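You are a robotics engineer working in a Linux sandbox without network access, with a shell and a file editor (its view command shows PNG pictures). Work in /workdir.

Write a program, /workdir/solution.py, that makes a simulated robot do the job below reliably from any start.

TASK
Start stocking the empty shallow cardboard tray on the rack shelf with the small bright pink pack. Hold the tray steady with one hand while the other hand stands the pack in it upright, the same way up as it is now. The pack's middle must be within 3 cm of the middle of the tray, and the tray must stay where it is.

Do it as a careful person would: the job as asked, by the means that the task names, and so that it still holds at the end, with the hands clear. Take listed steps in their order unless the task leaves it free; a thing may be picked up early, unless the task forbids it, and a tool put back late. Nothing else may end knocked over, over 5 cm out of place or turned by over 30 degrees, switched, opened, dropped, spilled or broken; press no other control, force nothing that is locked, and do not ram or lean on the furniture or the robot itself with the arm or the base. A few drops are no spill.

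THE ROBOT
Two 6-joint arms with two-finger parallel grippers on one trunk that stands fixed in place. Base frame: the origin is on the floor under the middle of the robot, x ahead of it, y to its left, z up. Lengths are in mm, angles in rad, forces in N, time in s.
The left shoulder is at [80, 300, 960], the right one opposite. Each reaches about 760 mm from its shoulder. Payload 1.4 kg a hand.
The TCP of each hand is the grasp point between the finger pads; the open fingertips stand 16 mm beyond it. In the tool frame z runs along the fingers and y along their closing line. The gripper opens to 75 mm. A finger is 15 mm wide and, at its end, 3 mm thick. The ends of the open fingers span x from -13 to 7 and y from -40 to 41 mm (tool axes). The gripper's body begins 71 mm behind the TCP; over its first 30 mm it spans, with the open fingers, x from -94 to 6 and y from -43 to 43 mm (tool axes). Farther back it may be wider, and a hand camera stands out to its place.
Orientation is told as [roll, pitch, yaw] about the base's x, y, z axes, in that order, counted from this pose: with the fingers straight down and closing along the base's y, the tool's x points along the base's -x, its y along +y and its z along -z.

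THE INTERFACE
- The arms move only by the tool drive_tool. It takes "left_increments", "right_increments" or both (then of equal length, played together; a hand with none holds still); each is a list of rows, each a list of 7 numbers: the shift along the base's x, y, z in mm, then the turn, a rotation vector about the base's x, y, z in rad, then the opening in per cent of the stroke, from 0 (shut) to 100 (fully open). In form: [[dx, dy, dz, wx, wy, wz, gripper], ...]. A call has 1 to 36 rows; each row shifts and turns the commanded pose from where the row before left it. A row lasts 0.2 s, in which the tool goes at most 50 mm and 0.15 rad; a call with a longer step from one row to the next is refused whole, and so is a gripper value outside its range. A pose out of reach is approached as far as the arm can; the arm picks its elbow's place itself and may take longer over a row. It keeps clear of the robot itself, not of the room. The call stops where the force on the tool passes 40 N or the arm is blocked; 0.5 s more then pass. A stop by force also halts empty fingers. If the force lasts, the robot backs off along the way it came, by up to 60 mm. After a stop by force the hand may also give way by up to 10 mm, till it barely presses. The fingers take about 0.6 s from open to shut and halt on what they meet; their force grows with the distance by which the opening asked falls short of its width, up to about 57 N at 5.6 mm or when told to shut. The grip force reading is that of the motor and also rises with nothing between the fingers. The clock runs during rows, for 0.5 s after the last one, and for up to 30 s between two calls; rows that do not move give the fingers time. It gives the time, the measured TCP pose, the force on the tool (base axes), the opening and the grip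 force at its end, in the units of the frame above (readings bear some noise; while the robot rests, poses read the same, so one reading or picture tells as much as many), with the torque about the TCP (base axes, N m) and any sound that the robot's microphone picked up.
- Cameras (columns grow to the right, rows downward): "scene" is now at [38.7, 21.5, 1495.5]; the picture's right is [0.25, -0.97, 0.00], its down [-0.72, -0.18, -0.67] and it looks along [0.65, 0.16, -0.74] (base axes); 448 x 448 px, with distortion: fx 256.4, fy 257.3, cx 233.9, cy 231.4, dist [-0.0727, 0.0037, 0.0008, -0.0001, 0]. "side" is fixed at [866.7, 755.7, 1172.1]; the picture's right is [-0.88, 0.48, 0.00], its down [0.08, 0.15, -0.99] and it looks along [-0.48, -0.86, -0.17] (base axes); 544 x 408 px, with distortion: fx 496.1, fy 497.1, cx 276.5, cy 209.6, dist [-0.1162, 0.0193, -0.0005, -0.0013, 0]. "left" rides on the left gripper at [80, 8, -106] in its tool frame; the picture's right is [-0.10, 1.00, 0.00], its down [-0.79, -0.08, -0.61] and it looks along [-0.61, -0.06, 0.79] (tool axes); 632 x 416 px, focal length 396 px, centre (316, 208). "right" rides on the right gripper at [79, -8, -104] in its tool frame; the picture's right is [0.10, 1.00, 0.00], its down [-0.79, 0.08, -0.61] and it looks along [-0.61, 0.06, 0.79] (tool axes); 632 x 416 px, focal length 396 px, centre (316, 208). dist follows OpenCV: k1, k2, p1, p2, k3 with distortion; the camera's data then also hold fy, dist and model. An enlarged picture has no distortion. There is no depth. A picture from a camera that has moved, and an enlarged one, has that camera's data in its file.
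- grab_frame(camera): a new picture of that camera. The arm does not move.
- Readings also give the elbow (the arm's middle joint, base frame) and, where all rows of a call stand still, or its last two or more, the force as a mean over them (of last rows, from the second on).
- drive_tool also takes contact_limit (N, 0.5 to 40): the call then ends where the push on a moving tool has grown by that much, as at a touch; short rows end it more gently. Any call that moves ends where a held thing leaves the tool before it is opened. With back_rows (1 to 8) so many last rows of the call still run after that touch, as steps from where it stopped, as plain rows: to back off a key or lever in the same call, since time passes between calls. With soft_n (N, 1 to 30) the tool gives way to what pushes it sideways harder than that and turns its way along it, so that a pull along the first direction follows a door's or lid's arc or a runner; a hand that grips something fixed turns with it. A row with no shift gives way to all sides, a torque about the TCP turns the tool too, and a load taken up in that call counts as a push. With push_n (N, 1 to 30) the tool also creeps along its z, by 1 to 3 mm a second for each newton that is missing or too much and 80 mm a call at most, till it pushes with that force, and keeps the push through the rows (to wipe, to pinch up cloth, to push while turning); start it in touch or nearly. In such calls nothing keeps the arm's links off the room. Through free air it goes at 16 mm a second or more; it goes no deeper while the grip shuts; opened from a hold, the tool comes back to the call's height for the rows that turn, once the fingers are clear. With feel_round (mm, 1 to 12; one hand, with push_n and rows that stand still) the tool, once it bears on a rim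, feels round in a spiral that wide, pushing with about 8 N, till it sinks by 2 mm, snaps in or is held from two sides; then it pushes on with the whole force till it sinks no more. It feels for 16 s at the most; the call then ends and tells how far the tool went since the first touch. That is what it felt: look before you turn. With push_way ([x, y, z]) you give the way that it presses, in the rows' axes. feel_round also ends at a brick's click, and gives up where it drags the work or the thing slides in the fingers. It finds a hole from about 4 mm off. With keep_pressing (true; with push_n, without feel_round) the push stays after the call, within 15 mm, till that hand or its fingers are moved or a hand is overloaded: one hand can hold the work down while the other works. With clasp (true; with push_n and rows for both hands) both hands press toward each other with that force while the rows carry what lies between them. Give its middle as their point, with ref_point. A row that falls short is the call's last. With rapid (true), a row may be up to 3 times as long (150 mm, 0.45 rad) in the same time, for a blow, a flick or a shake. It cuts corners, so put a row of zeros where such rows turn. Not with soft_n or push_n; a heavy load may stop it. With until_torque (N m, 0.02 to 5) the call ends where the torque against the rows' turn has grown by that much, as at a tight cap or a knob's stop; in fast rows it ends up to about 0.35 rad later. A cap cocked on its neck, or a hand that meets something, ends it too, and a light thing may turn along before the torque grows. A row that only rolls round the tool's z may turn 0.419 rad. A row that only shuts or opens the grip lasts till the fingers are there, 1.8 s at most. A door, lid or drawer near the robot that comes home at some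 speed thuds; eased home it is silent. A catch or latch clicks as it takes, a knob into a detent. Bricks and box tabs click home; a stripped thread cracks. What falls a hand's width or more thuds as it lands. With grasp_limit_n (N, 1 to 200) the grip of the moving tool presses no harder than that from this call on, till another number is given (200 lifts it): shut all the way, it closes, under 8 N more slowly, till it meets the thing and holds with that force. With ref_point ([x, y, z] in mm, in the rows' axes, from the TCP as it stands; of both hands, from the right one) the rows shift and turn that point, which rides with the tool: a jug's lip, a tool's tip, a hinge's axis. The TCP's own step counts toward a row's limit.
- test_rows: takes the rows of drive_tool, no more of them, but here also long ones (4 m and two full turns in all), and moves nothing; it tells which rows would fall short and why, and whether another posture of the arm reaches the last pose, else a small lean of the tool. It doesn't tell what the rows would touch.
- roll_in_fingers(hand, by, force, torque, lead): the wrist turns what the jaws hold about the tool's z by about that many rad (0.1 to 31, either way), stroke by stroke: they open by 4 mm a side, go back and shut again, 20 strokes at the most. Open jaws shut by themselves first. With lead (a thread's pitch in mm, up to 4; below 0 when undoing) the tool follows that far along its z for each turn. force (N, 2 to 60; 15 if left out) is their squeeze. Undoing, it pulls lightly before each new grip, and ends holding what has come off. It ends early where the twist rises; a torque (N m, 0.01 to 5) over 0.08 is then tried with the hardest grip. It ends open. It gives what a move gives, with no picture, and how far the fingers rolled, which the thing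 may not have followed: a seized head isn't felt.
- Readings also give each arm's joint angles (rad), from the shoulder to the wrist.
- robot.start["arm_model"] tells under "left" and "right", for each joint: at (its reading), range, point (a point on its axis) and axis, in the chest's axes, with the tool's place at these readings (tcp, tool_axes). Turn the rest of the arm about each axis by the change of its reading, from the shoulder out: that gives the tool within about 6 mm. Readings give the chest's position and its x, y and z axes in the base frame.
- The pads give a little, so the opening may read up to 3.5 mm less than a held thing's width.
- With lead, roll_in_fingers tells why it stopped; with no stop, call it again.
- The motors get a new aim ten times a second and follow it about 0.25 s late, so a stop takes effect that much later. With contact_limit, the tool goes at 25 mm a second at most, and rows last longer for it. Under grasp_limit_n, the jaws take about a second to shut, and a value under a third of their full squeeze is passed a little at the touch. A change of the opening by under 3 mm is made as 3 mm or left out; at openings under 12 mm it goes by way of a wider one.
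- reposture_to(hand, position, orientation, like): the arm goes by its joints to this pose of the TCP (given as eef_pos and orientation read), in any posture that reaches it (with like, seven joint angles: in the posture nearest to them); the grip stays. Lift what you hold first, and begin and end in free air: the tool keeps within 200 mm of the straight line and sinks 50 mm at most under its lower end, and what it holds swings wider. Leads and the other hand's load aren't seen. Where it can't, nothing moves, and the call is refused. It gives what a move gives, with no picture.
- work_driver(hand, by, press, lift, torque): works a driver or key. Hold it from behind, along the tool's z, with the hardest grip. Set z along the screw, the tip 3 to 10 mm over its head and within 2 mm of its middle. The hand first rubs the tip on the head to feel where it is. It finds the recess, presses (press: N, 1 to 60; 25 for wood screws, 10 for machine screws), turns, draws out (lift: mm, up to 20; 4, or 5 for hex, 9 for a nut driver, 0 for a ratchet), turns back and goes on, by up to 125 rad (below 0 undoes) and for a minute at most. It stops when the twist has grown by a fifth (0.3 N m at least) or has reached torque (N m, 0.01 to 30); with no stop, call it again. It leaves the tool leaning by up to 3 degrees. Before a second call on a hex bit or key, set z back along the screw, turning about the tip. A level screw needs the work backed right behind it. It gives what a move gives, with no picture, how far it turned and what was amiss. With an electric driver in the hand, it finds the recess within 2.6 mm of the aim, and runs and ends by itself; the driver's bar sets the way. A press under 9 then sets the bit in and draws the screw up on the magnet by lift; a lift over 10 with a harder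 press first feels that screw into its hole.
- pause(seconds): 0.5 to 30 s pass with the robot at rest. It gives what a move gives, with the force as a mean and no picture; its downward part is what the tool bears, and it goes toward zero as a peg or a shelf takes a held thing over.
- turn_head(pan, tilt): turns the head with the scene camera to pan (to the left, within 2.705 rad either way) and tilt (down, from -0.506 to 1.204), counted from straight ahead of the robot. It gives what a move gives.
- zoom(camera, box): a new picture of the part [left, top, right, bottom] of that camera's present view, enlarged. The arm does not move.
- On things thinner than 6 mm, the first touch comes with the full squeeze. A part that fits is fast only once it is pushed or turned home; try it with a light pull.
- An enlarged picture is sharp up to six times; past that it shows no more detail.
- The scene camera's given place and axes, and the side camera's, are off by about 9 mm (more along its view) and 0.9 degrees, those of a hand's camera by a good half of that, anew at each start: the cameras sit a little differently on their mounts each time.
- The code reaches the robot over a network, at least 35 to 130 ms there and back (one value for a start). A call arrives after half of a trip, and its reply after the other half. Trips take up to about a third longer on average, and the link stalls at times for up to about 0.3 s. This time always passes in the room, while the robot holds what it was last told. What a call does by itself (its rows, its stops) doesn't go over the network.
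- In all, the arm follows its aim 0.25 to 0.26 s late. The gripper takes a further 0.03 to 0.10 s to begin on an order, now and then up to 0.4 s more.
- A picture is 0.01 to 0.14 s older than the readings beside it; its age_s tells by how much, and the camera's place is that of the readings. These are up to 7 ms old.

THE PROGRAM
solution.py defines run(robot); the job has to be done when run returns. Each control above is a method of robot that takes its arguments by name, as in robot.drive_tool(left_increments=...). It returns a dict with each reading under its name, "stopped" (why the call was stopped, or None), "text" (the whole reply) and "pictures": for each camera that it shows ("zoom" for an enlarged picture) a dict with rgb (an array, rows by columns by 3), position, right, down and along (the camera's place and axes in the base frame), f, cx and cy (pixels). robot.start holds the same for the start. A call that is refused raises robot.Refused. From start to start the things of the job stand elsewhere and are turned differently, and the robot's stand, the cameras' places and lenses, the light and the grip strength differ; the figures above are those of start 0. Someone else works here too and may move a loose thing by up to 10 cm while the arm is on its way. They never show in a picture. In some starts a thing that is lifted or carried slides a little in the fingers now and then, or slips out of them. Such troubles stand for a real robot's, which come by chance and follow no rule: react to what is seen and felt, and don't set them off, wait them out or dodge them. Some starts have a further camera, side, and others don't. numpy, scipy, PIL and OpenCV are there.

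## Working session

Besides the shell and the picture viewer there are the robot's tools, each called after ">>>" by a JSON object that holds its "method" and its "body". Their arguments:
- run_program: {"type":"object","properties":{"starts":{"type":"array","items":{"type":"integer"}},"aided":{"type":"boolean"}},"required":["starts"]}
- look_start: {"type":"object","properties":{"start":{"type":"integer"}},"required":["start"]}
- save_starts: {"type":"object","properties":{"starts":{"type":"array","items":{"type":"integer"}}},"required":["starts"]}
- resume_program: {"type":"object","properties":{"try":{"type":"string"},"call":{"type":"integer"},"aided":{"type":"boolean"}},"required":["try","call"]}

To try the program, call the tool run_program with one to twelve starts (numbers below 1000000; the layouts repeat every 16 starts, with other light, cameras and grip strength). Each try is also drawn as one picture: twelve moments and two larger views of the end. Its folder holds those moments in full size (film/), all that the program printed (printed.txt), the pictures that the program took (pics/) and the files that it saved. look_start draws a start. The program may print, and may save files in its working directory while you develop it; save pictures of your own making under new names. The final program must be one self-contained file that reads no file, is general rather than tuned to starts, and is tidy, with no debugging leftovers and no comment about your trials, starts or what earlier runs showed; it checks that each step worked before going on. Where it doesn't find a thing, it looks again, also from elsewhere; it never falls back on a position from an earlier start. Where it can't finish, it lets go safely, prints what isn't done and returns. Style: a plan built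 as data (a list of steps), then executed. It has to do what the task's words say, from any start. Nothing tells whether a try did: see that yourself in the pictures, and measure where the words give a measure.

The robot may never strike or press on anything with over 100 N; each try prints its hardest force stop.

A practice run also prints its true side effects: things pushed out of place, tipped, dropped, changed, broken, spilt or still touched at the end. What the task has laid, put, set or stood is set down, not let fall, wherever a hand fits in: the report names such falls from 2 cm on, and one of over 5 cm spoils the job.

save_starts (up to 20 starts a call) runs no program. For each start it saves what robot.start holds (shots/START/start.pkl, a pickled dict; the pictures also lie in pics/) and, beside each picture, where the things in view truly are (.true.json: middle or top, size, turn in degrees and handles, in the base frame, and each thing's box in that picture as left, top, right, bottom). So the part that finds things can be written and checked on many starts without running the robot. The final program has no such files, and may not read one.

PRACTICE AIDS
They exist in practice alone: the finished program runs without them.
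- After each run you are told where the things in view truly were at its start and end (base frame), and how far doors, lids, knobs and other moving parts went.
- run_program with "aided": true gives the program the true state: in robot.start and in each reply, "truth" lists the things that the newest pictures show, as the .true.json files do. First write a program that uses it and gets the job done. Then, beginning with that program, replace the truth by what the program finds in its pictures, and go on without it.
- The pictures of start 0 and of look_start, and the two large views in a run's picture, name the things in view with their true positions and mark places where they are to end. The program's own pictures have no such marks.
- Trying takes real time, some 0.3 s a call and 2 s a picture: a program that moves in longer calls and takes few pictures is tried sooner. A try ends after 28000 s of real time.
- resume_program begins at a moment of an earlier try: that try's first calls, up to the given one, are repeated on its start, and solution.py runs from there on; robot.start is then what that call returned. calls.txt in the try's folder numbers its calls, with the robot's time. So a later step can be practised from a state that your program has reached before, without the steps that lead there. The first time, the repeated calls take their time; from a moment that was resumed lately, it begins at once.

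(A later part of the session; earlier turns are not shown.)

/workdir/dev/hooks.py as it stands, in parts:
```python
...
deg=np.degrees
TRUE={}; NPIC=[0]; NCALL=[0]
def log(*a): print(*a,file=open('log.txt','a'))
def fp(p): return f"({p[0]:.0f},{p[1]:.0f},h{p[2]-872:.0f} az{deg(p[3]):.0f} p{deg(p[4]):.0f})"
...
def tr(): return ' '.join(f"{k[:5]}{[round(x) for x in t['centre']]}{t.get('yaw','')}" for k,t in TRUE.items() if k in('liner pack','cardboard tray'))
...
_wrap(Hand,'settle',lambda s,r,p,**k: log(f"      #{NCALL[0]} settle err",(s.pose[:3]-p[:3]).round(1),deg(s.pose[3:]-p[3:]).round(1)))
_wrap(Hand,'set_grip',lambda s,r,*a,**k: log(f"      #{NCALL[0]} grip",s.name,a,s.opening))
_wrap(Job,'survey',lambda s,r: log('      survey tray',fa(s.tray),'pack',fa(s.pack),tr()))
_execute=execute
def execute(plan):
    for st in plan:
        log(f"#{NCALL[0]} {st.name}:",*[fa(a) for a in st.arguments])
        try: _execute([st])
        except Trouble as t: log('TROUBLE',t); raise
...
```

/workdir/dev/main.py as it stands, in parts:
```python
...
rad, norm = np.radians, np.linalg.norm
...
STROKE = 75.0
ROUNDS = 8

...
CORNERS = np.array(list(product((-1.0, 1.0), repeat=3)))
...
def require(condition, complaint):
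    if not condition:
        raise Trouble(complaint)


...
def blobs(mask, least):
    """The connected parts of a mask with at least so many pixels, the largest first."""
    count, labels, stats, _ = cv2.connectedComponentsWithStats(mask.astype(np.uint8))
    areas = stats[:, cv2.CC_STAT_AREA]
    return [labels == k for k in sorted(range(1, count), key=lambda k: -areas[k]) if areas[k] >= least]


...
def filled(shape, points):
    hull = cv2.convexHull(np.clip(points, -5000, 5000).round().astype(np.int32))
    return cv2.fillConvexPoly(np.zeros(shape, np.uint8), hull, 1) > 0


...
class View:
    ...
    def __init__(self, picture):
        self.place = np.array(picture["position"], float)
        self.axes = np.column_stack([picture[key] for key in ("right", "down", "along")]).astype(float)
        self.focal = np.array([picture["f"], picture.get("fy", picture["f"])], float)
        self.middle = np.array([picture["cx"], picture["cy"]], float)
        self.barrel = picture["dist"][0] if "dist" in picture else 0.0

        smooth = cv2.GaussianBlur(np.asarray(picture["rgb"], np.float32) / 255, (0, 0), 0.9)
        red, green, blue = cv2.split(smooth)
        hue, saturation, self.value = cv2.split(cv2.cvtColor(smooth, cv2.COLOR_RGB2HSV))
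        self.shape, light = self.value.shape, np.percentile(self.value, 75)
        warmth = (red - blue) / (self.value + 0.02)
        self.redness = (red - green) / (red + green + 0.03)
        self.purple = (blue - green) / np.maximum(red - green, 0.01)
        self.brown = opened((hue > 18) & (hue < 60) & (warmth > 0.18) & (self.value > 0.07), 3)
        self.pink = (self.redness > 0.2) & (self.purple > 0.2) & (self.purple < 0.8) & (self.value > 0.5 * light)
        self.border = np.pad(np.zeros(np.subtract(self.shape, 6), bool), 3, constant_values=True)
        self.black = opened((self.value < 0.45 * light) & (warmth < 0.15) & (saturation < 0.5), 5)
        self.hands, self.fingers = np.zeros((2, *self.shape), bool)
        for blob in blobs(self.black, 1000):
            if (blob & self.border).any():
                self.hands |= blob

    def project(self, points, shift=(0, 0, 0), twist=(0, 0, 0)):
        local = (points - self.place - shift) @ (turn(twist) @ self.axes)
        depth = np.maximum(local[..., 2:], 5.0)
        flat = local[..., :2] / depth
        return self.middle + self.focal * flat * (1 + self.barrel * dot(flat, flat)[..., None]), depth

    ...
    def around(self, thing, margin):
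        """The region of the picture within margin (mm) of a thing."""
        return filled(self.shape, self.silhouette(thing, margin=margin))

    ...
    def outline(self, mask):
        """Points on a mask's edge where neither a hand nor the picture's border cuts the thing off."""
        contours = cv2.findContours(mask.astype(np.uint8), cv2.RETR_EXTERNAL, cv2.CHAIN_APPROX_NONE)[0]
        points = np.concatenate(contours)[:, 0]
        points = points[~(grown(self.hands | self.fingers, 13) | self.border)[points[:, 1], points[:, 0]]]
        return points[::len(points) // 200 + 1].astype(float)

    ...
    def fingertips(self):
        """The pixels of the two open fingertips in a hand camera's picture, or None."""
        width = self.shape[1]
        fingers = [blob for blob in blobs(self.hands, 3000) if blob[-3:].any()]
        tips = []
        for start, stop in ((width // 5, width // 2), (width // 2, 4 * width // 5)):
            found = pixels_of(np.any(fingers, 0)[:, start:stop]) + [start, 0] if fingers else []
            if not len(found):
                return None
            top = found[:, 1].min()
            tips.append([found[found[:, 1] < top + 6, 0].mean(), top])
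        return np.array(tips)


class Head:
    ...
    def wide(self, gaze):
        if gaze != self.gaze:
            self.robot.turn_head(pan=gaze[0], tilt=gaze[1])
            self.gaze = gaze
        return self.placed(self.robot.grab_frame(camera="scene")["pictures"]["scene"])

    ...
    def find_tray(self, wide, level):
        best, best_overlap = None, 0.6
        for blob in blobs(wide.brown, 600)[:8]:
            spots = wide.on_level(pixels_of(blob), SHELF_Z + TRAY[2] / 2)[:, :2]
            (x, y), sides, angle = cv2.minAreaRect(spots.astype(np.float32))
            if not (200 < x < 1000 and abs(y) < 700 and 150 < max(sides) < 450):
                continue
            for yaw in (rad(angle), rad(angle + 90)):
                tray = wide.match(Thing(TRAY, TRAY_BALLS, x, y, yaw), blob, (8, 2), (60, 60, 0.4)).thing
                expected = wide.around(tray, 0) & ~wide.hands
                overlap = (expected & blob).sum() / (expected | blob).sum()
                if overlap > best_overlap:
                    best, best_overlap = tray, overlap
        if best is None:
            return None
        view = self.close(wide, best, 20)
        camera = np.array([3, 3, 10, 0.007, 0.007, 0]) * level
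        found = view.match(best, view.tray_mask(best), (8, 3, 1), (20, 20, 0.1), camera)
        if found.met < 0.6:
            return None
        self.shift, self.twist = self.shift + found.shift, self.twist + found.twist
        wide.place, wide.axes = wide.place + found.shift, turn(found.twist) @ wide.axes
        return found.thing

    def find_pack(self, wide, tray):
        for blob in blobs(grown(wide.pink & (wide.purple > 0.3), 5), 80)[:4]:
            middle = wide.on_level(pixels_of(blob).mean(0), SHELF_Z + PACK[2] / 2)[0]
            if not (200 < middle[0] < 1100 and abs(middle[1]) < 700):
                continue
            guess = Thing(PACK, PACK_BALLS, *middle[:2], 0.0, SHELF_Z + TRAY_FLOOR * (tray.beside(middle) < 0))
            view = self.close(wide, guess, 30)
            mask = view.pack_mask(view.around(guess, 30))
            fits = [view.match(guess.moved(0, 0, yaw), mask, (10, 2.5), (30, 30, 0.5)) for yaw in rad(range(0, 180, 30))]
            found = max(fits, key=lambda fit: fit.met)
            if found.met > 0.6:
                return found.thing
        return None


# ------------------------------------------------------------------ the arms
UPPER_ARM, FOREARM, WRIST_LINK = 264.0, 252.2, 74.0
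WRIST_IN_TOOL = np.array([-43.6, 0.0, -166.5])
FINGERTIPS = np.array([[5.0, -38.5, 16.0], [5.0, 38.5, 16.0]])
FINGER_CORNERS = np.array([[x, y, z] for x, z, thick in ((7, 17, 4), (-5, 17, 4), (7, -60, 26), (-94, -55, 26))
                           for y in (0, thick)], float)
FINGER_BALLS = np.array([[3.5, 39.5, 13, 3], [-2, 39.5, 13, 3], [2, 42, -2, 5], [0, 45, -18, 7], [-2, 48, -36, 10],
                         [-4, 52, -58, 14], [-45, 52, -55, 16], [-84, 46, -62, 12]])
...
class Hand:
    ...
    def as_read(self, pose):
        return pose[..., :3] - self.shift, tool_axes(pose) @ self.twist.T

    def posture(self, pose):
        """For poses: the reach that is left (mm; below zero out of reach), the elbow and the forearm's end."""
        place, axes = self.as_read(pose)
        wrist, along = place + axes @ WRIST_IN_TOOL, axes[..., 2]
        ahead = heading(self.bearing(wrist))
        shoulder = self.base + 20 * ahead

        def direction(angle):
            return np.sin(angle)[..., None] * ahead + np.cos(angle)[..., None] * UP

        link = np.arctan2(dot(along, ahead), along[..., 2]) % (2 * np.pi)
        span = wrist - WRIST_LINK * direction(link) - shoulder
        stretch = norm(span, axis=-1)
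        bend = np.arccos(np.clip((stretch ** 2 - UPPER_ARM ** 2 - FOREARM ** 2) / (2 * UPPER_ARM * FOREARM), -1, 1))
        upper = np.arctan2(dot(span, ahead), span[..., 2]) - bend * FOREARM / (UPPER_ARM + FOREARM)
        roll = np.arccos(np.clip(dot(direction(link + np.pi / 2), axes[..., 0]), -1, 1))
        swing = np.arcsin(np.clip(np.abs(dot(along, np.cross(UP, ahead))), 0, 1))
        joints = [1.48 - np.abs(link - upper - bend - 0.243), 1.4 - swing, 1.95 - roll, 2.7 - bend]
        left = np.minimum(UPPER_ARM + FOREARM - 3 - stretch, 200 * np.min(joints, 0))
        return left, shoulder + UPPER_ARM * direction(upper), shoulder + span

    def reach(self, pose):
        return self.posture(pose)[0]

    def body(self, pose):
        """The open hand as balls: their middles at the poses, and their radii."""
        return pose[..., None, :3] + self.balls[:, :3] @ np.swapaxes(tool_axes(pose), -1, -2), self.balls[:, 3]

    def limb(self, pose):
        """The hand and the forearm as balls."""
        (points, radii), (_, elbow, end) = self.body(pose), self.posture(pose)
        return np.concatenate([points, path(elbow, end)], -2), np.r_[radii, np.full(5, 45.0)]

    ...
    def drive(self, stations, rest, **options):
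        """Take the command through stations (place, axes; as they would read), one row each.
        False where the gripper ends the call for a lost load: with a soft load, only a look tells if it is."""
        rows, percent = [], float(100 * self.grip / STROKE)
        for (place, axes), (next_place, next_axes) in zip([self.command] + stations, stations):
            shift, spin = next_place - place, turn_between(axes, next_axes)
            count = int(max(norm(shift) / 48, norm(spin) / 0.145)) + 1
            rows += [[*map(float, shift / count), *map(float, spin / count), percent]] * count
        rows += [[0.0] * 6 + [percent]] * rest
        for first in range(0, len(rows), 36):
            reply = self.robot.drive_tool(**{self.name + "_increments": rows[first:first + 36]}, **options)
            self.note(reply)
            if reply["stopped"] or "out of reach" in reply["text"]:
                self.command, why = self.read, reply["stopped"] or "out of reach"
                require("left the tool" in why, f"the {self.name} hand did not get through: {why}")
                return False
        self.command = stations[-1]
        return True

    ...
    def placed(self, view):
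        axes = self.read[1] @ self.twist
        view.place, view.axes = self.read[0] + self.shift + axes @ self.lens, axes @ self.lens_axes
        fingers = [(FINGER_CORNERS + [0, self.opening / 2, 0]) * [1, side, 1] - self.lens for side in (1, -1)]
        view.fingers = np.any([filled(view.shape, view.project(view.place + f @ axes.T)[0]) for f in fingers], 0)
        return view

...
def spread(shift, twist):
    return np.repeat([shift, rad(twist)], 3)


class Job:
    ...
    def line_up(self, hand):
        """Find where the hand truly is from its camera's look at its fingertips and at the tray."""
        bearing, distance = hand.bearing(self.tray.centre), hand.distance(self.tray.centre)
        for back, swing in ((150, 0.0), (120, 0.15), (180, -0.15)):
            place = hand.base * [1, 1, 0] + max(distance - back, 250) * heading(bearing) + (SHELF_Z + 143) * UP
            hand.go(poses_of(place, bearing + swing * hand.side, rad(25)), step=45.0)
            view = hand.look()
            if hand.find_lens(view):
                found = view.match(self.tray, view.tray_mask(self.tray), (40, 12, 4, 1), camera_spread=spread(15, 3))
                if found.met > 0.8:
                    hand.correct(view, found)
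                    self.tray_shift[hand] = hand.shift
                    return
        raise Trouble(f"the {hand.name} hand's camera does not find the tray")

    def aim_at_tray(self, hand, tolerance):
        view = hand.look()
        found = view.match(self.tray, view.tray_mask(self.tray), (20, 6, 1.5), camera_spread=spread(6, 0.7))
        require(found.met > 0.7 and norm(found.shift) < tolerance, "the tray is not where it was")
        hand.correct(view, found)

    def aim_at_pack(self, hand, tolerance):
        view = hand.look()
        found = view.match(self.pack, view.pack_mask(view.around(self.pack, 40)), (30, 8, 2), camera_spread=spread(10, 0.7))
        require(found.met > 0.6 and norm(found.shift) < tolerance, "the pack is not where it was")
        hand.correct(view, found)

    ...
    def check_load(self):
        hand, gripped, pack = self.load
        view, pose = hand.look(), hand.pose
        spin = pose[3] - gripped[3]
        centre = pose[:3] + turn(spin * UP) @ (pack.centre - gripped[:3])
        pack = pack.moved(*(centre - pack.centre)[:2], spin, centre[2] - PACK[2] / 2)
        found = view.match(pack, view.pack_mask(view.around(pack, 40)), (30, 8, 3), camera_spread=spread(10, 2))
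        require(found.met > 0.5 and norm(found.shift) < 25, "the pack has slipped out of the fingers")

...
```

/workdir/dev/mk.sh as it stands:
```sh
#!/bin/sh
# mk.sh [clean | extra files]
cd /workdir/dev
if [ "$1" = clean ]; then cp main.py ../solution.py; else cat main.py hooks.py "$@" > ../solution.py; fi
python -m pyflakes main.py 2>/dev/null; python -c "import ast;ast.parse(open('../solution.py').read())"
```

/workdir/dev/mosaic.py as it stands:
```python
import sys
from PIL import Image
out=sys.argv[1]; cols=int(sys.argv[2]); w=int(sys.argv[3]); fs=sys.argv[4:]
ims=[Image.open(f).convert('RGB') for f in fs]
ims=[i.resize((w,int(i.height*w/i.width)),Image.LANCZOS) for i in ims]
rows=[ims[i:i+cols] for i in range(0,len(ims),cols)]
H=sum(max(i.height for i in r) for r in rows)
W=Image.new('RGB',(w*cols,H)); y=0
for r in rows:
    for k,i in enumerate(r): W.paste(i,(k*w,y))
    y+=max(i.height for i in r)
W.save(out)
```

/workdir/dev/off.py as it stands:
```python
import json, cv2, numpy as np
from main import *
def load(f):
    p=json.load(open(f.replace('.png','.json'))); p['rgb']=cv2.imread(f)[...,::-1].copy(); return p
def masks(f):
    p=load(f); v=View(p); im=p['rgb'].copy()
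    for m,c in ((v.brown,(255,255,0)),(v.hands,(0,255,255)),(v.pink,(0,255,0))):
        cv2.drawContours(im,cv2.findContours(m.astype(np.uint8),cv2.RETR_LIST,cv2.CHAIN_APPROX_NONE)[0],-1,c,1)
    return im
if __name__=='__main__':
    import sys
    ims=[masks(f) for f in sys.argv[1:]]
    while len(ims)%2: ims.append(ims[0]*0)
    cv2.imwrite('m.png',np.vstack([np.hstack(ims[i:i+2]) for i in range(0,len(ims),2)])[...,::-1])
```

```bash
cd /workdir && wc -l dev/main.py; cut -c1-150 runs/013_start0/log.txt | sed -n '14,$p' | grep -v -- '->' ; echo; head -14 runs/013_start3/log.txt | cut -c1-150; echo; head -40 runs/013_start5/log.txt | cut -c1-150 | grep -v File; cd dev; python off.py $(ls ../runs/013_start3/pics/*left.png | sed -n 2,3p)
```

```text
871 dev/main.py
#11 lining up the right hand: right
#12 holding the tray: left at(603,191,h29 az-18 p28) o2
      #14 match tray met1.00 shift[ 0.   1.7 -0.6] twist[-0.   0.   0.1] [544,128,887 y-18] cardb[536, 116, 887]-18.0 liner[715, -93, 902]1.0
      #16 settle err [0.4 1.1 2.4] [0.  0.3]
      #17 match tray met0.99 shift[ 0.9  0.2 -4. ] twist[-0.1 -0.7  0.1] [544,128,887 y-18] cardb[536, 116, 887]-18.0 liner[715, -93, 902]1.0
      #17 settle err [ 2.   1.4 -0.7] [0.1 0.9]
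      #19 settle err [-0.2 -0.   0.5] [ 0. -0.]
      #20 match tray met0.99 shift[ 1.3 -0.6 -3.1] twist[-0.1 -0.6  0.2] [544,128,887 y-18] cardb[536, 116, 887]-18.0 liner[715, -93, 902]1.0
      #20 settle err [ 1.9 -0.5 -1.6] [0.2 0.6]
      #21 grip left (1.5,) 2.7
      #22 match tray met0.99 shift[-0.1  1.2 -3.9] twist[-0.3 -1.1  0.3] [544,128,887 y-18] cardb[534, 115, 888]-19.0 liner[715, -93, 902]1.0
#22 taking the pack: right at(714,-82,h40 az15 p56) o42
      #24 match pack met0.98 shift[ 2.8  8.5 -3.1] twist[ 0.4 -0.  -0.9] [726,-82,902 y1] cardb[534, 114, 888]-19.0 liner[715, -93, 902]1.0
      #26 settle err [-0.5 -0.5 -0.5] [ 0. -0.]
      #27 match pack met0.96 shift[1.3 2.2 0.1] twist[ 0.2  0.3 -0.2] [726,-82,902 y1] cardb[534, 114, 888]-19.0 liner[715, -93, 902]1.0
      #27 settle err [ 1.5  1.5 -0.4] [-0.2 -0.2]
      #31 settle err [-1.1 -1.  -0.6] [ 0.1 -0.6]
      #32 match pack met0.79 shift[-3.8 -1.8 -0.4] twist[ 0.1 -0.9 -0.1] [726,-82,902 y1] cardb[534, 114, 888]-19.0 liner[715, -93, 902]1.0
      #33 settle err [-0.8 -0.6  0.7] [-0.   0.5]
      !! 34 stopped in row 2 (right hand): the held thing left the tool; the commanded pose is now the measured one
      #35 grip right (42.0,) 42.0
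      #36 match pack met0.91 shift[ 0.7 16.1  7.4] twist[-0.7  2.8 -7.2] [727,-82,902 y1] cardb[534, 114, 888]-19.0 liner[714, -90, 903]
#36 carrying the pack: (701,-87,h84 az15 p56) (533,122,h84 az41 p56)
      #38 settle err [-1.1 -1.2 -1.7] [-0.1 -0.5]
      #39 match pack met0.98 shift[-1.6 17.   2.6] twist[-2.6  0.2 -7.3] [714,-88,953 y1] cardb[534, 114, 888]-19.0 liner[702, -96, 953]
      #42 settle err [ 0.2 -0.3  1.2] [0.  0.2]
      #43 match pack met0.97 shift[-12.6  14.6  -4.3] twist[-0.1 -1.5 -8.4] [547,128,956 y27] cardb[534, 114, 888]-19.0 liner[534, 114, 952]
#43 standing the pack in the tray: (533,122,h44 az41 p56)
      #45 settle err [ 0.2 -0.5 -1.4] [-0.  -0.3]
      #46 grip right (75.0,) 75.0
#47 clearing the hand: right
#48 letting go of the tray: left
      #49 grip left (75.0,) 75.0
#50 clearing the left hand: left
#50 clearing the right hand: right
#50 finding the tray and the pack:
      survey tray [542,126,887 y-18] pack [533,116,906 y32] cardb[534, 114, 887]-19.0 liner[524, 105, 907]

#0 clearing the left hand: left
#1 clearing the right hand: right
#2 finding the tray and the pack:
      survey tray [443,5,887 y73] pack [631,-60,902 y-37] cardb[443, 13, 887]73.0 liner[630, -51, 902]144.0
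#6 lining up the left hand: left
      lens True [-3.3  6.4 -1. ]
      #8 match tray met0.77 shift[-7.7 -3.   2.4] twist[ 0.3 -0.6 -0. ] [443,5,887 y73] cardb[443, 13, 887]73.0 liner[630, -51, 902]144.0
      lens True [-3.2  6.4 -0.8]
      #10 match tray met0.80 shift[-7.8 -4.1  2.6] twist[ 0.3 -0.4 -0.1] [443,5,887 y73] cardb[443, 13, 887]73.0 liner[630, -51, 902]144.0
      lens True [-3.1  6.5 -1. ]
      #12 match tray met0.77 shift[-7.7 -3.3  0.5] twist[ 0.2 -0.9 -0.4] [443,5,887 y73] cardb[443, 13, 887]73.0 liner[630, -51, 902]144.0
TROUBLE lining up the left hand: the left hand's camera does not find the tray
#13 clearing the left hand: left
#13 clearing the right hand: right

#0 clearing the left hand: left
#1 clearing the right hand: right
#2 finding the tray and the pack:
      survey tray [485,37,887 y-23] pack [726,-17,902 y-8] cardb[479, 18, 887]156.0 liner[717, -39, 902]-9.0
#6 lining up the left hand: left
      lens True [-2.6 -3.2 -3.3]
      #8 match tray met0.94 shift[ 0.8 24.5  1.4] twist[0.  2.8 2.3] [485,37,887 y-23] cardb[479, 18, 887]156.0 liner[717, -39, 902]-9.0
        -> left [-0.1 28.4 -3.3] [ 0.3  2.4 -2.6]
#8 lining up the left hand: left
#9 lining up the right hand: right
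      lens True [-0.3 -0.7 -2.5]
      #11 match tray met0.97 shift[-4.4  7.6 -2.2] twist[ 3.3 -1.9  0.4] [485,37,887 y-23] cardb[479, 18, 887]156.0 liner[717, -39, 902]-9.0
        -> right [-2.9 11.8  5.3] [-1.5 -3.5  0.3]
#11 lining up the right hand: right
#12 pinching the pack: right at(698,-31,h45 az38 p62) o39
      #14 match pack met0.95 shift[ 5.   7.4 -2.8] twist[-0.4 -0.3 -0.7] [726,-17,902 y-8] cardb[479, 18, 887]156.0 liner[717, -39, 902]-9.0
        -> right [ 3.1 17.9  2.4] [-0.6 -3.5  0.4]
      #16 settle err [0.  0.4 2.6] [-0.   0.3]
      #17 match pack met0.92 shift[-8.7 -4.8 -8.7] twist[ 0.7 -2.  -0.5] [726,-17,902 y-8] cardb[479, 18, 887]156.0 liner[717, -39, 902]-9.0
        -> right [-5.5 12.  -1.7] [ 0.1 -5.5  0.1]
      #21 settle err [-0.2  1.   1.2] [0.1 0.2]
      !! 22 out of reach
TROUBLE pinching the pack: the right hand did not get through: out of reach
      !! 23 out of reach
Traceback (most recent call last):
<run_path>.Trouble: pinching the pack: the right hand did not get through: out of reach

During handling of the above exception, another exception occurred:

Traceback (most recent call last):
```

View /workdir/dev/m.png

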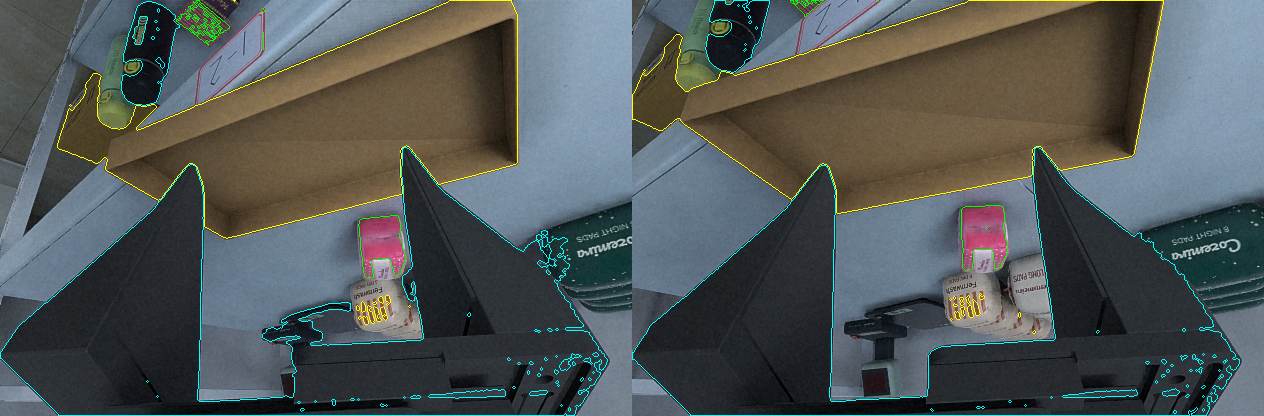

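```bash
cd /workdir && python dev/mosaic.py dev/m.png 3 500 runs/013_start0/fit_{024,027,032,036,043}.jpg runs/013_start5/fit_{014,017}.jpg runs/013_start0/fit_0{17,22}.jpg; cat > solution.py <<'EOF'
def log(*a): print(*a,file=open('log.txt','a'))
def run(robot):
    def d(rows,**k):
        r=robot.drive_tool(right_increments=[r+[0,0,0,100] for r in rows],**k)
        log(rows,'->',r['time'],r['right_eef_pos'],r['right_orientation'],r['stopped'],[l for l in r['text'].split('\n') if not l.startswith(('left','right','chest','head','time'))])
    d([[0,0,0]])
    d([[-30,-20,40]]*2)
    d([[0,0,0]])
    d([[30,20,0]]*3+[[-30,-20,0]]*3)
    d([[0,0,0]])
    d([[30,20,0]]*3+[[0,0,0]]*2)
    d([[0,0,0]])
    d([[-30,-20,0]]+[[0,0,0]]*2)
EOF
```

```text
(no output)
```

>>> {"method": "resume_program", "body": {"try": "013_start5", "call": 21, "aided": true}}

```text
start 5: the program crashed; ended at 40 s after 2 calls; force stops 0; side effects: none; picture: runs/014_start5/film.png
truly, at the start (base frame, mm): cardboard tray middle [479.0, 18.0, 887.0], turned 156.0 degrees; liner pack middle [717.0, -39.0, 902.0], turned -9.0 degrees; delivery tray top [479.0, 18.0, 876.0], turned 156.0 degrees; black flask flip lid middle [444.0, -454.0, 532.0], turned to 0.5 degrees (shut 0.0, open 125.0); black flask lock ring middle [413.0, -429.0, 511.0], turned to 0.0 degrees (shut 0.0, open 120.0); black flask button middle [414.0, -430.0, 504.0], slid to -0.0 (shut 0.0, open 3.0); black flask head middle [443.0, -453.0, 504.0], turned -128.0 degrees
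truly, at the end (base frame, mm): cardboard tray middle [479.0, 18.0, 887.0], turned 156.0 degrees; liner pack middle [717.0, -39.0, 902.0], turned -9.0 degrees; delivery tray top [479.0, 18.0, 876.0], turned 156.0 degrees; day pad pack middle [810.0, -112.0, 914.0], turned -87.0 degrees; long pad pack middle [809.0, 31.0, 913.0], turned -92.0 degrees; day pad pack middle [881.0, -118.0, 913.0], turned -88.0 degrees; long pad pack middle [864.0, 30.0, 913.0], turned -93.0 degrees; long pad pack middle [919.0, 35.0, 913.0], turned -93.0 degrees; day pad pack middle [950.0, -119.0, 913.0], turned -89.0 degrees; long pad pack middle [974.0, 30.0, 913.0], turned -93.0 degrees; night pad pack middle [825.0, 225.0, 912.0], turned -87.0 degrees; day pad pack middle [1021.0, -113.0, 913.0], turned -88.0 degrees; night pad pack middle [891.0, 217.0, 912.0], turned -89.0 degrees; long pad pack middle [1029.0, 37.0, 913.0], turned -92.0 degrees; night pad pack middle [957.0, 224.0, 913.0], turned -89.0 degrees
truly, parts that move: black flask flip lid turns from 0 (shut) to 125 (open) degrees: 0.5 at the start, 0.5 to 0.5 on the way, 0.5 at the end; black flask lock ring turns from 0 (shut) to 120 (open) degrees: 0 at the start, 0 to 0 on the way, 0 at the end; black flask button slides from 0 (shut) to 3 (open) mm: -0 at the start, -0 to -0 on the way, -0 at the end
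Traceback (most recent call last):
  File "solution.py", line 7, in run
    d([[-30,-20,40]]*2)
    ~^^^^^^^^^^^^^^^^^^
  File "solution.py", line 4, in d
    r=robot.drive_tool(right_increments=[r+[0,0,0,100] for r in rows],**k)
Refused: row 1 steps farther than a row can; nothing moved
```

View /workdir/dev/m.png

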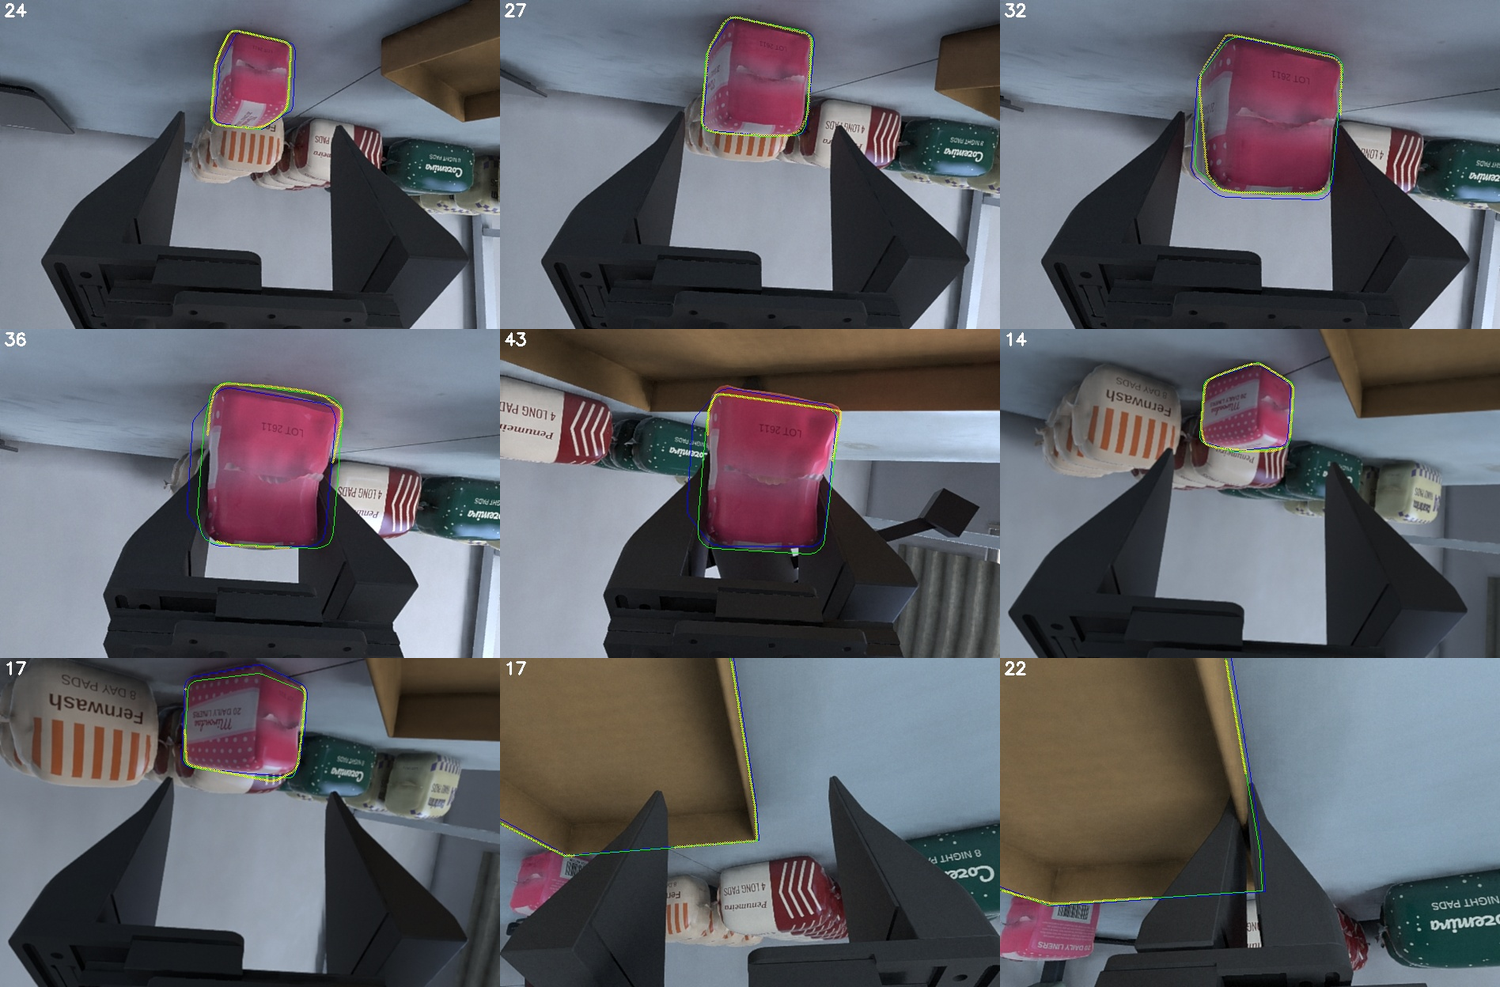

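```bash
cd /workdir && cat runs/014_start5/log.txt | cut -c1-700
```

```text
[[0, 0, 0]] -> 40.0 [659.7, -75.9, 947.6] [0.002, -0.988, 0.667] None []
```

```bash
cd /workdir && sed -i 's/d(\[\[-30,-20,40\]\]\*2)/d([[-20,-13,27]]*3)/' solution.py
```

```text
(no output)
```

>>> {"method": "resume_program", "body": {"try": "013_start5", "call": 21}}

```text
start 5: the program ran to its end; ended at 47 s after 8 calls; force stops 0; side effects: none; picture: runs/015_start5/film.png
truly, at the start (base frame, mm): cardboard tray middle [479.0, 18.0, 887.0], turned 156.0 degrees; liner pack middle [717.0, -39.0, 902.0], turned -9.0 degrees; delivery tray top [479.0, 18.0, 876.0], turned 156.0 degrees; black flask flip lid middle [444.0, -454.0, 532.0], turned to 0.5 degrees (shut 0.0, open 125.0); black flask lock ring middle [413.0, -429.0, 511.0], turned to 0.0 degrees (shut 0.0, open 120.0); black flask button middle [414.0, -430.0, 504.0], slid to -0.0 (shut 0.0, open 3.0); black flask head middle [443.0, -453.0, 504.0], turned -128.0 degrees
truly, at the end (base frame, mm): cardboard tray middle [479.0, 18.0, 887.0], turned 156.0 degrees; liner pack middle [717.0, -39.0, 902.0], turned -9.0 degrees; delivery tray top [479.0, 18.0, 876.0], turned 156.0 degrees; day pad pack middle [810.0, -112.0, 914.0], turned -87.0 degrees; long pad pack middle [809.0, 31.0, 913.0], turned -92.0 degrees; day pad pack middle [881.0, -118.0, 913.0], turned -88.0 degrees; long pad pack middle [864.0, 30.0, 913.0], turned -93.0 degrees; long pad pack middle [919.0, 35.0, 913.0], turned -93.0 degrees; day pad pack middle [950.0, -119.0, 913.0], turned -89.0 degrees; night pad pack middle [825.0, 225.0, 912.0], turned -87.0 degrees; long pad pack middle [974.0, 30.0, 913.0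], turned -93.0 degrees; day pad pack middle [1021.0, -113.0, 913.0], turned -88.0 degrees; night pad pack middle [891.0, 217.0, 912.0], turned -89.0 degrees
truly, parts that move: black flask flip lid turns from 0 (shut) to 125 (open) degrees: 0.5 at the start, 0.5 to 0.5 on the way, 0.5 at the end; black flask lock ring turns from 0 (shut) to 120 (open) degrees: 0 at the start, 0 to 0 on the way, 0 at the end; black flask button slides from 0 (shut) to 3 (open) mm: -0 at the start, -0 to -0 on the way, -0 at the end
```

```bash
cd /workdir && cat runs/015_start5/log.txt | cut -c1-700
```

```text
[[0, 0, 0]] -> 40.0 [659.7, -75.9, 947.6] [0.002, -0.988, 0.667] None []
[[-20, -13, 27], [-20, -13, 27], [-20, -13, 27]] -> 41.2 [601.3, -112.0, 1022.2] [-0.005, -0.99, 0.674] None []
[[0, 0, 0]] -> 42.0 [601.4, -112.1, 1022.1] [-0.005, -0.99, 0.674] None []
[[30, 20, 0], [30, 20, 0], [30, 20, 0], [-30, -20, 0], [-30, -20, 0], [-30, -20, 0]] -> 43.3 [661.5, -69.2, 1013.9] [0.018, -0.958, 0.665] None []
[[0, 0, 0]] -> 44.1 [662.4, -68.8, 1006.8] [0.024, -0.948, 0.658] None []
[[30, 20, 0], [30, 20, 0], [30, 20, 0], [0, 0, 0], [0, 0, 0]] -> 44.9 [664.6, -68.1, 1007.1] [0.019, -0.958, 0.663] None []
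[[0, 0, 0]] -> 45.8 [663.8, -68.2, 1004.4] [0.023, -0.951, 0.659] None []
[[-30, -20, 0], [0, 0, 0], [0, 0, 0]] -> 47.1 [630.5, -83.7, 1032.4] [-0.017, -1.011, 0.689] None []
```

```bash
cd /workdir && cat > solution.py <<'EOF'
def log(*a): print(*a,file=open('log.txt','a'))
def run(robot):
    def d(rows,**k):
        r=robot.drive_tool(right_increments=[r+[0,0,0,100] for r in rows],**k)
        log(rows,'->',r['time'],r['right_eef_pos'],r['right_orientation'],r['right_joint angles']); return r
    d([[-20,-13,27]]*3)
    r=d([[10,7,0]]*10); log(r['text'].split('\n')[-3:],[l for l in r['text'].split('\n') if 'reach' in l],list(r))
    d([[-5,-3,0]]*2)
    d([[-5,-3,0]]*2)
    d([[-20,-14,0]]*2)
    log(robot.test_rows(right_increments=[[10,7,0,0,0,0,100]]*10)['text'])
EOF
```

```text
(no output)
```

>>> {"method": "resume_program", "body": {"try": "013_start5", "call": 21}}

```text
start 5: the program ran to its end; ended at 46 s after 6 calls; force stops 0; side effects: none; picture: runs/016_start5/film.png
truly, at the start (base frame, mm): cardboard tray middle [479.0, 18.0, 887.0], turned 156.0 degrees; liner pack middle [717.0, -39.0, 902.0], turned -9.0 degrees; delivery tray top [479.0, 18.0, 876.0], turned 156.0 degrees; black flask flip lid middle [444.0, -454.0, 532.0], turned to 0.5 degrees (shut 0.0, open 125.0); black flask lock ring middle [413.0, -429.0, 511.0], turned to 0.0 degrees (shut 0.0, open 120.0); black flask button middle [414.0, -430.0, 504.0], slid to -0.0 (shut 0.0, open 3.0); black flask head middle [443.0, -453.0, 504.0], turned -128.0 degrees
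truly, at the end (base frame, mm): cardboard tray middle [479.0, 18.0, 887.0], turned 156.0 degrees; liner pack middle [717.0, -39.0, 902.0], turned -9.0 degrees; delivery tray top [479.0, 18.0, 876.0], turned 156.0 degrees; day pad pack middle [810.0, -112.0, 914.0], turned -87.0 degrees; long pad pack middle [809.0, 31.0, 913.0], turned -92.0 degrees; day pad pack middle [881.0, -118.0, 913.0], turned -88.0 degrees; long pad pack middle [864.0, 30.0, 913.0], turned -93.0 degrees; long pad pack middle [919.0, 35.0, 913.0], turned -93.0 degrees; day pad pack middle [950.0, -119.0, 913.0], turned -89.0 degrees; long pad pack middle [974.0, 30.0, 913.0], turned -93.0 degrees; night pad pack middle [825.0, 225.0, 912.0], turned -87.0 degrees; day pad pack middle [1021.0, -113.0, 913.0], turned -88.0 degrees; night pad pack middle [891.0, 217.0, 912.0], turned -89.0 degrees
truly, parts that move: black flask flip lid turns from 0 (shut) to 125 (open) degrees: 0.5 at the start, 0.5 to 0.5 on the way, 0.5 at the end; black flask lock ring turns from 0 (shut) to 120 (open) degrees: 0 at the start, 0 to 0 on the way, 0 at the end; black flask button slides from 0 (shut) to 3 (open) mm: -0 at the start, -0 to -0 on the way, -0 at the end
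```

```bash
cd /workdir && cat runs/016_start5/log.txt | cut -c1-1500
```

```text
[[-20, -13, 27], [-20, -13, 27], [-20, -13, 27]] -> 40.4 [603.4, -110.8, 1018.4] [-0.003, -0.986, 0.672] [0.255, 0.545, 0.0, 1.25, 0.403, 1.23, -0.239]
[[10, 7, 0], [10, 7, 0], [10, 7, 0], [10, 7, 0], [10, 7, 0], [10, 7, 0], [10, 7, 0], [10, 7, 0], [10, 7, 0], [10, 7, 0]] -> 42.4 [662.6, -69.6, 1016.8] [0.012, -0.967, 0.669] [0.3, 1.061, 0.0, 0.328, 0.82, 1.257, -0.216]
['chest position: [0.0, 0.1, 960.0]', 'chest axes: [[1.0, 0.0, 0.0], [0.0, 1.0, 0.0], [0.0, 0.0, 1.0]]', 'head pan, tilt: [-0.002, 0.901]'] ['right hand out of reach, approached as far as the arm can: row 7 (row 7: the arm is stretched; short by 5.0 mm and 0.0 rad)'] ['stopped', 'text', 'time', 'left_eef_pos', 'left_orientation', 'left_ft_force', 'left_moment', 'left_opening', 'left_grasp_force', 'left_joint angles', 'left_elbow', 'right_eef_pos', 'right_orientation', 'right_ft_force', 'right_moment', 'right_opening', 'right_grasp_force', 'right_joint angles', 'right_elbow', 'right hand out of reach, approached as far as the arm can', "right joints allow a turn about the tool's z of", 'chest position', 'chest axes', 'head pan, tilt', 'pictures']
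[[-5, -3, 0], [-5, -3, 0]] -> 43.6 [655.4, -73.3, 1032.7] [-0.023, -1.016, 0.696] [0.297, 0.864, 0.0, 0.675, 0.62, 1.257, -0.216]
[[-5, -3, 0], [-5, -3, 0]] -> 44.6 [643.7, -77.8, 1009.2] [0.019, -0.958, 0.66] [0.297, 0.824, 0.0, 0.803, 0.593, 1.257, -0.216]
[[-20, -14, 0], [-20, -14, 0]] -> 45.7 [606.0, -105.6, 1015.3] [0.012, -0.967, 0.658] [0.265, 0.578, 0.0, 1.196, 0.442, 1.237, -0.232]
right hand would fall short: row 7, 8, 9, 10 (row 7: the arm is stretched; short by 13.0 mm and 0.0 rad; no clear posture reaches the last pose from here; it does with the tool turned by [0.332, -0.401, 0.0] rad about the base axes)
```

```bash
cd /workdir
python - <<'EOF'
s=open('dev/main.py').read()
def rep(a,b,n=1):
    global s
    assert s.count(a)>=1,a
    s=s.replace(a,b)
rep('''        self.hands, self.fingers = np.zeros((2, *self.shape), bool)
        for blob in blobs(self.black, 1000):
            if (blob & self.border).any():
                self.hands |= blob
''','''        self.gripper = np.zeros(self.shape, bool)
''')
rep("self.hands | self.fingers","self.gripper")
rep("where neither a hand nor the picture's border","where neither the gripper nor the picture's border")
rep("blobs(self.hands, 3000)","blobs(self.black, 3000)")
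rep("expected = wide.around(tray, 0) & ~wide.hands","expected = wide.around(tray, 0)")
rep('''        fingers = [(FINGER_CORNERS + [0, self.opening / 2, 0]) * [1, side, 1] - self.lens for side in (1, -1)]
        view.fingers = np.any([filled(view.shape, view.project(view.place + f @ axes.T)[0]) for f in fingers], 0)
''','''        finger = FINGER_CORNERS + [0, self.opening / 2, 0]
        parts = [view.place + (part - self.lens) @ axes.T for part in (finger, finger * [1, -1, 1], PALM_CORNERS)]
        view.gripper = np.any([filled(view.shape, view.project(part)[0]) for part in parts], 0)
''')
rep('''FINGER_BALLS = np''','''PALM_CORNERS = CORNERS * [52, 45, 12] + [-43, 0, -70]
FINGER_BALLS = np''')
rep('''    def posture(self, pose):
        """For poses: the reach that is left (mm; below zero out of reach), the elbow and the forearm's end."""
        place, axes = self.as_read(pose)
''','''    def posture(self, place, axes):
        """For readings: the reach that is left (mm; below zero out of reach), shoulder, elbow and forearm's end."""
''')
rep('''        left = np.minimum(UPPER_ARM + FOREARM - 3 - stretch, 200 * np.min(joints, 0))
        return left, shoulder + UPPER_ARM * direction(upper), shoulder + span
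''','''        left = np.minimum(FULL_STRETCH - stretch, 200 * np.min(joints, 0))
        return left, shoulder, shoulder + UPPER_ARM * direction(upper), shoulder + span

    def within_reach(self, place, axes):
        _, shoulder, _, end = self.posture(place, axes)
        return place - (end - shoulder) * max(1 - FULL_STRETCH / norm(end - shoulder), 0), axes
''')
rep("return self.posture(pose)[0]","return self.posture(*self.as_read(pose))[0]")
rep("(points, radii), (_, elbow, end) = self.body(pose), self.posture(pose)","(points, radii), (_, _, elbow, end) = self.body(pose), self.posture(*self.as_read(pose))")
rep("UPPER_ARM, FOREARM, WRIST_LINK = 264.0, 252.2, 74.0\n","UPPER_ARM, FOREARM, WRIST_LINK = 264.0, 252.2, 74.0\nFULL_STRETCH = UPPER_ARM + FOREARM - 3\n")
rep('''        rows, percent = [], float(100 * self.grip / STROKE)
''','''        rows, percent = [], float(100 * self.grip / STROKE)
        stations = [self.within_reach(*station) for station in stations]
''')
rep("found.met > 0.8:","found.met > 0.6:")
rep('''camera_spread=spread(6, 0.7))
        require(found.met > 0.7''','''camera_spread=[6, 6, 2, 0, 0, 0])
        require(found.met > 0.6''')
rep("camera_spread=spread(10, 0.7))\n        require(found.met > 0.6","camera_spread=spread(10, 0))\n        require(found.met > 0.55")
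rep("(30, 8, 3), camera_spread=spread(10, 2))","(30, 8, 3), (0, 0, 0.2), spread(8, 0))")
open('dev/main.py','w').write(s)
s=open('dev/hooks.py').read()
s=s.replace("            return r\n        return g","            if VERBOSE[0] and n=='drive_tool':\n                h='left' if 'left_increments' in k else 'right'; log(f'         c{NCALL[0]}',r[h+'_eef_pos'],r[h+'_opening'],r[h+'_grasp_force'],tr())\n            return r\n        return g")
s=s.replace("TRUE={};","TRUE={}; VERBOSE=[0];")
s=s.replace("        try: _execute([st])","        VERBOSE[0]=st.name[:5] in('carry','stand','drawi','setti')\n        try: _execute([st])")
s=s.replace("s.name,a,s.opening))","s.name,a,s.opening,fp(s.pose)))")
s=s.replace("{k[:5]}","{k[0].upper()}")
open('dev/hooks.py','w').write(s)
EOF
dev/mk.sh; sed -i 's/^ROUNDS = 8/ROUNDS = 5/' solution.py
cat > dev/lg.sh <<'EOF'
#!/bin/sh
# condensed log
grep -v -e '  ->' -e 'lens True' -e 'clearing the' -e 'lining up the.*: \(left\|right\)$' -e 'finding the' $1/log.txt | sed -e 's/  */ /g' -e 's/twist\[[-0. ]*\]//' -e 's/, /,/g' | cut -c1-${2:-150}
EOF
chmod +x dev/lg.sh
```

```text
(no output)
```

>>> {"method": "run_program", "body": {"starts": [0,3,5,6], "aided": true}}

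```text
start 0: the program ran to its end; ended at 92 s after 65 calls; force stops 0; side effects: none; picture: runs/017_start0/film.png
truly, at the start (base frame, mm): cardboard tray middle [536.0, 116.0, 887.0], turned -18.0 degrees; liner pack middle [715.0, -93.0, 902.0], turned 1.0 degrees; delivery tray top [536.0, 116.0, 876.0], turned -18.0 degrees; black flask flip lid middle [494.0, -404.0, 532.0], turned to 0.5 degrees (shut 0.0, open 125.0); black flask lock ring middle [463.0, -379.0, 511.0], turned to 0.0 degrees (shut 0.0, open 120.0); black flask button middle [464.0, -380.0, 504.0], slid to -0.0 (shut 0.0, open 3.0); black flask head middle [493.0, -403.0, 504.0], turned -128.0 degrees
truly, at the end (base frame, mm): cardboard tray middle [535.0, 115.0, 887.0], turned -18.0 degrees; liner pack middle [527.0, 106.0, 907.0]; delivery tray top [535.0, 115.0, 876.0], turned -18.0 degrees
truly, parts that move: black flask flip lid turns from 0 (shut) to 125 (open) degrees: 0.5 at the start, 0.5 to 0.5 on the way, 0.5 at the end; black flask lock ring turns from 0 (shut) to 120 (open) degrees: 0 at the start, 0 to 0 on the way, 0 at the end; black flask button slides from 0 (shut) to 3 (open) mm: -0 at the start, -0 to -0 on the way, -0 at the end
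The pack stands in the middle of the tray.

start 3: the program ran to its end; ended at 83 s after 50 calls; force stops 0; side effects: none; picture: runs/017_start3/film.png
truly, at the start (base frame, mm): cardboard tray middle [443.0, 13.0, 887.0], turned 73.0 degrees; liner pack middle [630.0, -51.0, 902.0], turned 144.0 degrees; delivery tray top [443.0, 13.0, 876.0], turned 73.0 degrees; black flask flip lid middle [444.0, -404.0, 532.0], turned to 0.5 degrees (shut 0.0, open 125.0); black flask lock ring middle [413.0, -379.0, 511.0], turned to 0.0 degrees (shut 0.0, open 120.0); black flask button middle [414.0, -380.0, 504.0], slid to -0.0 (shut 0.0, open 3.0); black flask head middle [443.0, -403.0, 504.0], turned -128.0 degrees; green flask flip lid middle [442.0, -508.0, 527.0], turned to 0.6 degrees (shut 0.0, open 125.0); green flask lock ring middle [412.0, -491.0, 507.0], turned to 0.0 degrees (shut 0.0, open 120.0); green flask button middle [413.0, -491.0, 500.0], slid to -0.0 (shut 0.0, open 3.0)
truly, at the end (base frame, mm): cardboard tray middle [443.0, 13.0, 887.0], turned 73.0 degrees; liner pack middle [443.0, 17.0, 907.0]; delivery tray top [443.0, 13.0, 876.0], turned 73.0 degrees
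truly, parts that move: black flask flip lid turns from 0 (shut) to 125 (open) degrees: 0.5 at the start, 0.5 to 0.5 on the way, 0.5 at the end; black flask lock ring turns from 0 (shut) to 120 (open) degrees: 0 at the start, 0 to 0 on the way, 0 at the end; black flask button slides from 0 (shut) to 3 (open) mm: -0 at the start, -0 to -0 on the way, -0 at the end; green flask flip lid turns from 0 (shut) to 125 (open) degrees: 0.6 at the start, 0.6 to 0.6 on the way, 0.6 at the end; green flask lock ring turns from 0 (shut) to 120 (open) degrees: 0 at the start, 0 to 0 on the way, 0 at the end; green flask button slides from 0 (shut) to 3 (open) mm: -0 at the start, -0 to -0 on the way, -0 at the end; soap pump slides from 0 (shut) to 13 (open) mm: -0 at the start, -0 to -0 on the way, -0 at the end
The pack stands in the middle of the tray.

start 5: the program ran to its end; ended at 148 s after 94 calls; force stops 0; side effects: none; picture: runs/017_start5/film.png
truly, at the start (base frame, mm): cardboard tray middle [479.0, 18.0, 887.0], turned 156.0 degrees; liner pack middle [717.0, -39.0, 902.0], turned -9.0 degrees; delivery tray top [479.0, 18.0, 876.0], turned 156.0 degrees; black flask flip lid middle [444.0, -454.0, 532.0], turned to 0.5 degrees (shut 0.0, open 125.0); black flask lock ring middle [413.0, -429.0, 511.0], turned to 0.0 degrees (shut 0.0, open 120.0); black flask button middle [414.0, -430.0, 504.0], slid to -0.0 (shut 0.0, open 3.0); black flask head middle [443.0, -453.0, 504.0], turned -128.0 degrees
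truly, at the end (base frame, mm): cardboard tray middle [479.0, 18.0, 887.0], turned 156.0 degrees; liner pack middle [479.0, 11.0, 907.0]; delivery tray top [479.0, 18.0, 876.0], turned 156.0 degrees
truly, parts that move: black flask flip lid turns from 0 (shut) to 125 (open) degrees: 0.5 at the start, 0.5 to 0.5 on the way, 0.5 at the end; black flask lock ring turns from 0 (shut) to 120 (open) degrees: 0 at the start, 0 to 0 on the way, 0 at the end; black flask button slides from 0 (shut) to 3 (open) mm: -0 at the start, -0 to -0 on the way, -0 at the end; soap pump slides from 0 (shut) to 13 (open) mm: -0 at the start, -0 to -0 on the way, -0 at the end
The pack stands in the middle of the tray.

start 6: the program ran to its end; ended at 250 s after 151 calls; force stops 0; side effects: none; picture: runs/017_start6/film.png
truly, at the start (base frame, mm): cardboard tray middle [487.0, -61.0, 887.0], turned -90.0 degrees; liner pack middle [653.0, -79.0, 902.0], turned 82.0 degrees; delivery tray top [487.0, -61.0, 876.0], turned -90.0 degrees; black flask flip lid middle [444.0, -454.0, 532.0], turned to 0.5 degrees (shut 0.0, open 125.0); black flask lock ring middle [413.0, -429.0, 511.0], turned to 0.0 degrees (shut 0.0, open 120.0); black flask button middle [414.0, -430.0, 504.0], slid to -0.0 (shut 0.0, open 3.0); black flask head middle [443.0, -453.0, 504.0], turned -128.0 degrees
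truly, at the end (base frame, mm): cardboard tray middle [486.0, -59.0, 887.0], turned -90.0 degrees; liner pack middle [486.0, -62.0, 907.0]; delivery tray top [486.0, -59.0, 876.0], turned -90.0 degrees
truly, parts that move: black flask flip lid turns from 0 (shut) to 125 (open) degrees: 0.5 at the start, 0.5 to 0.5 on the way, 0.5 at the end; black flask lock ring turns from 0 (shut) to 120 (open) degrees: 0 at the start, 0 to 0 on the way, 0 at the end; black flask button slides from 0 (shut) to 3 (open) mm: -0 at the start, -0 to -0 on the way, -0 at the end; soap pump slides from 0 (shut) to 13 (open) mm: -0 at the start, -0 to -0 on the way, -0 at the end
pinching the pack: the pack is not where it was
pinching the pack: the pack is not where it was
pinching the pack: the pack is not where it was
Not done: the pack does not stand in the middle of the tray.
```

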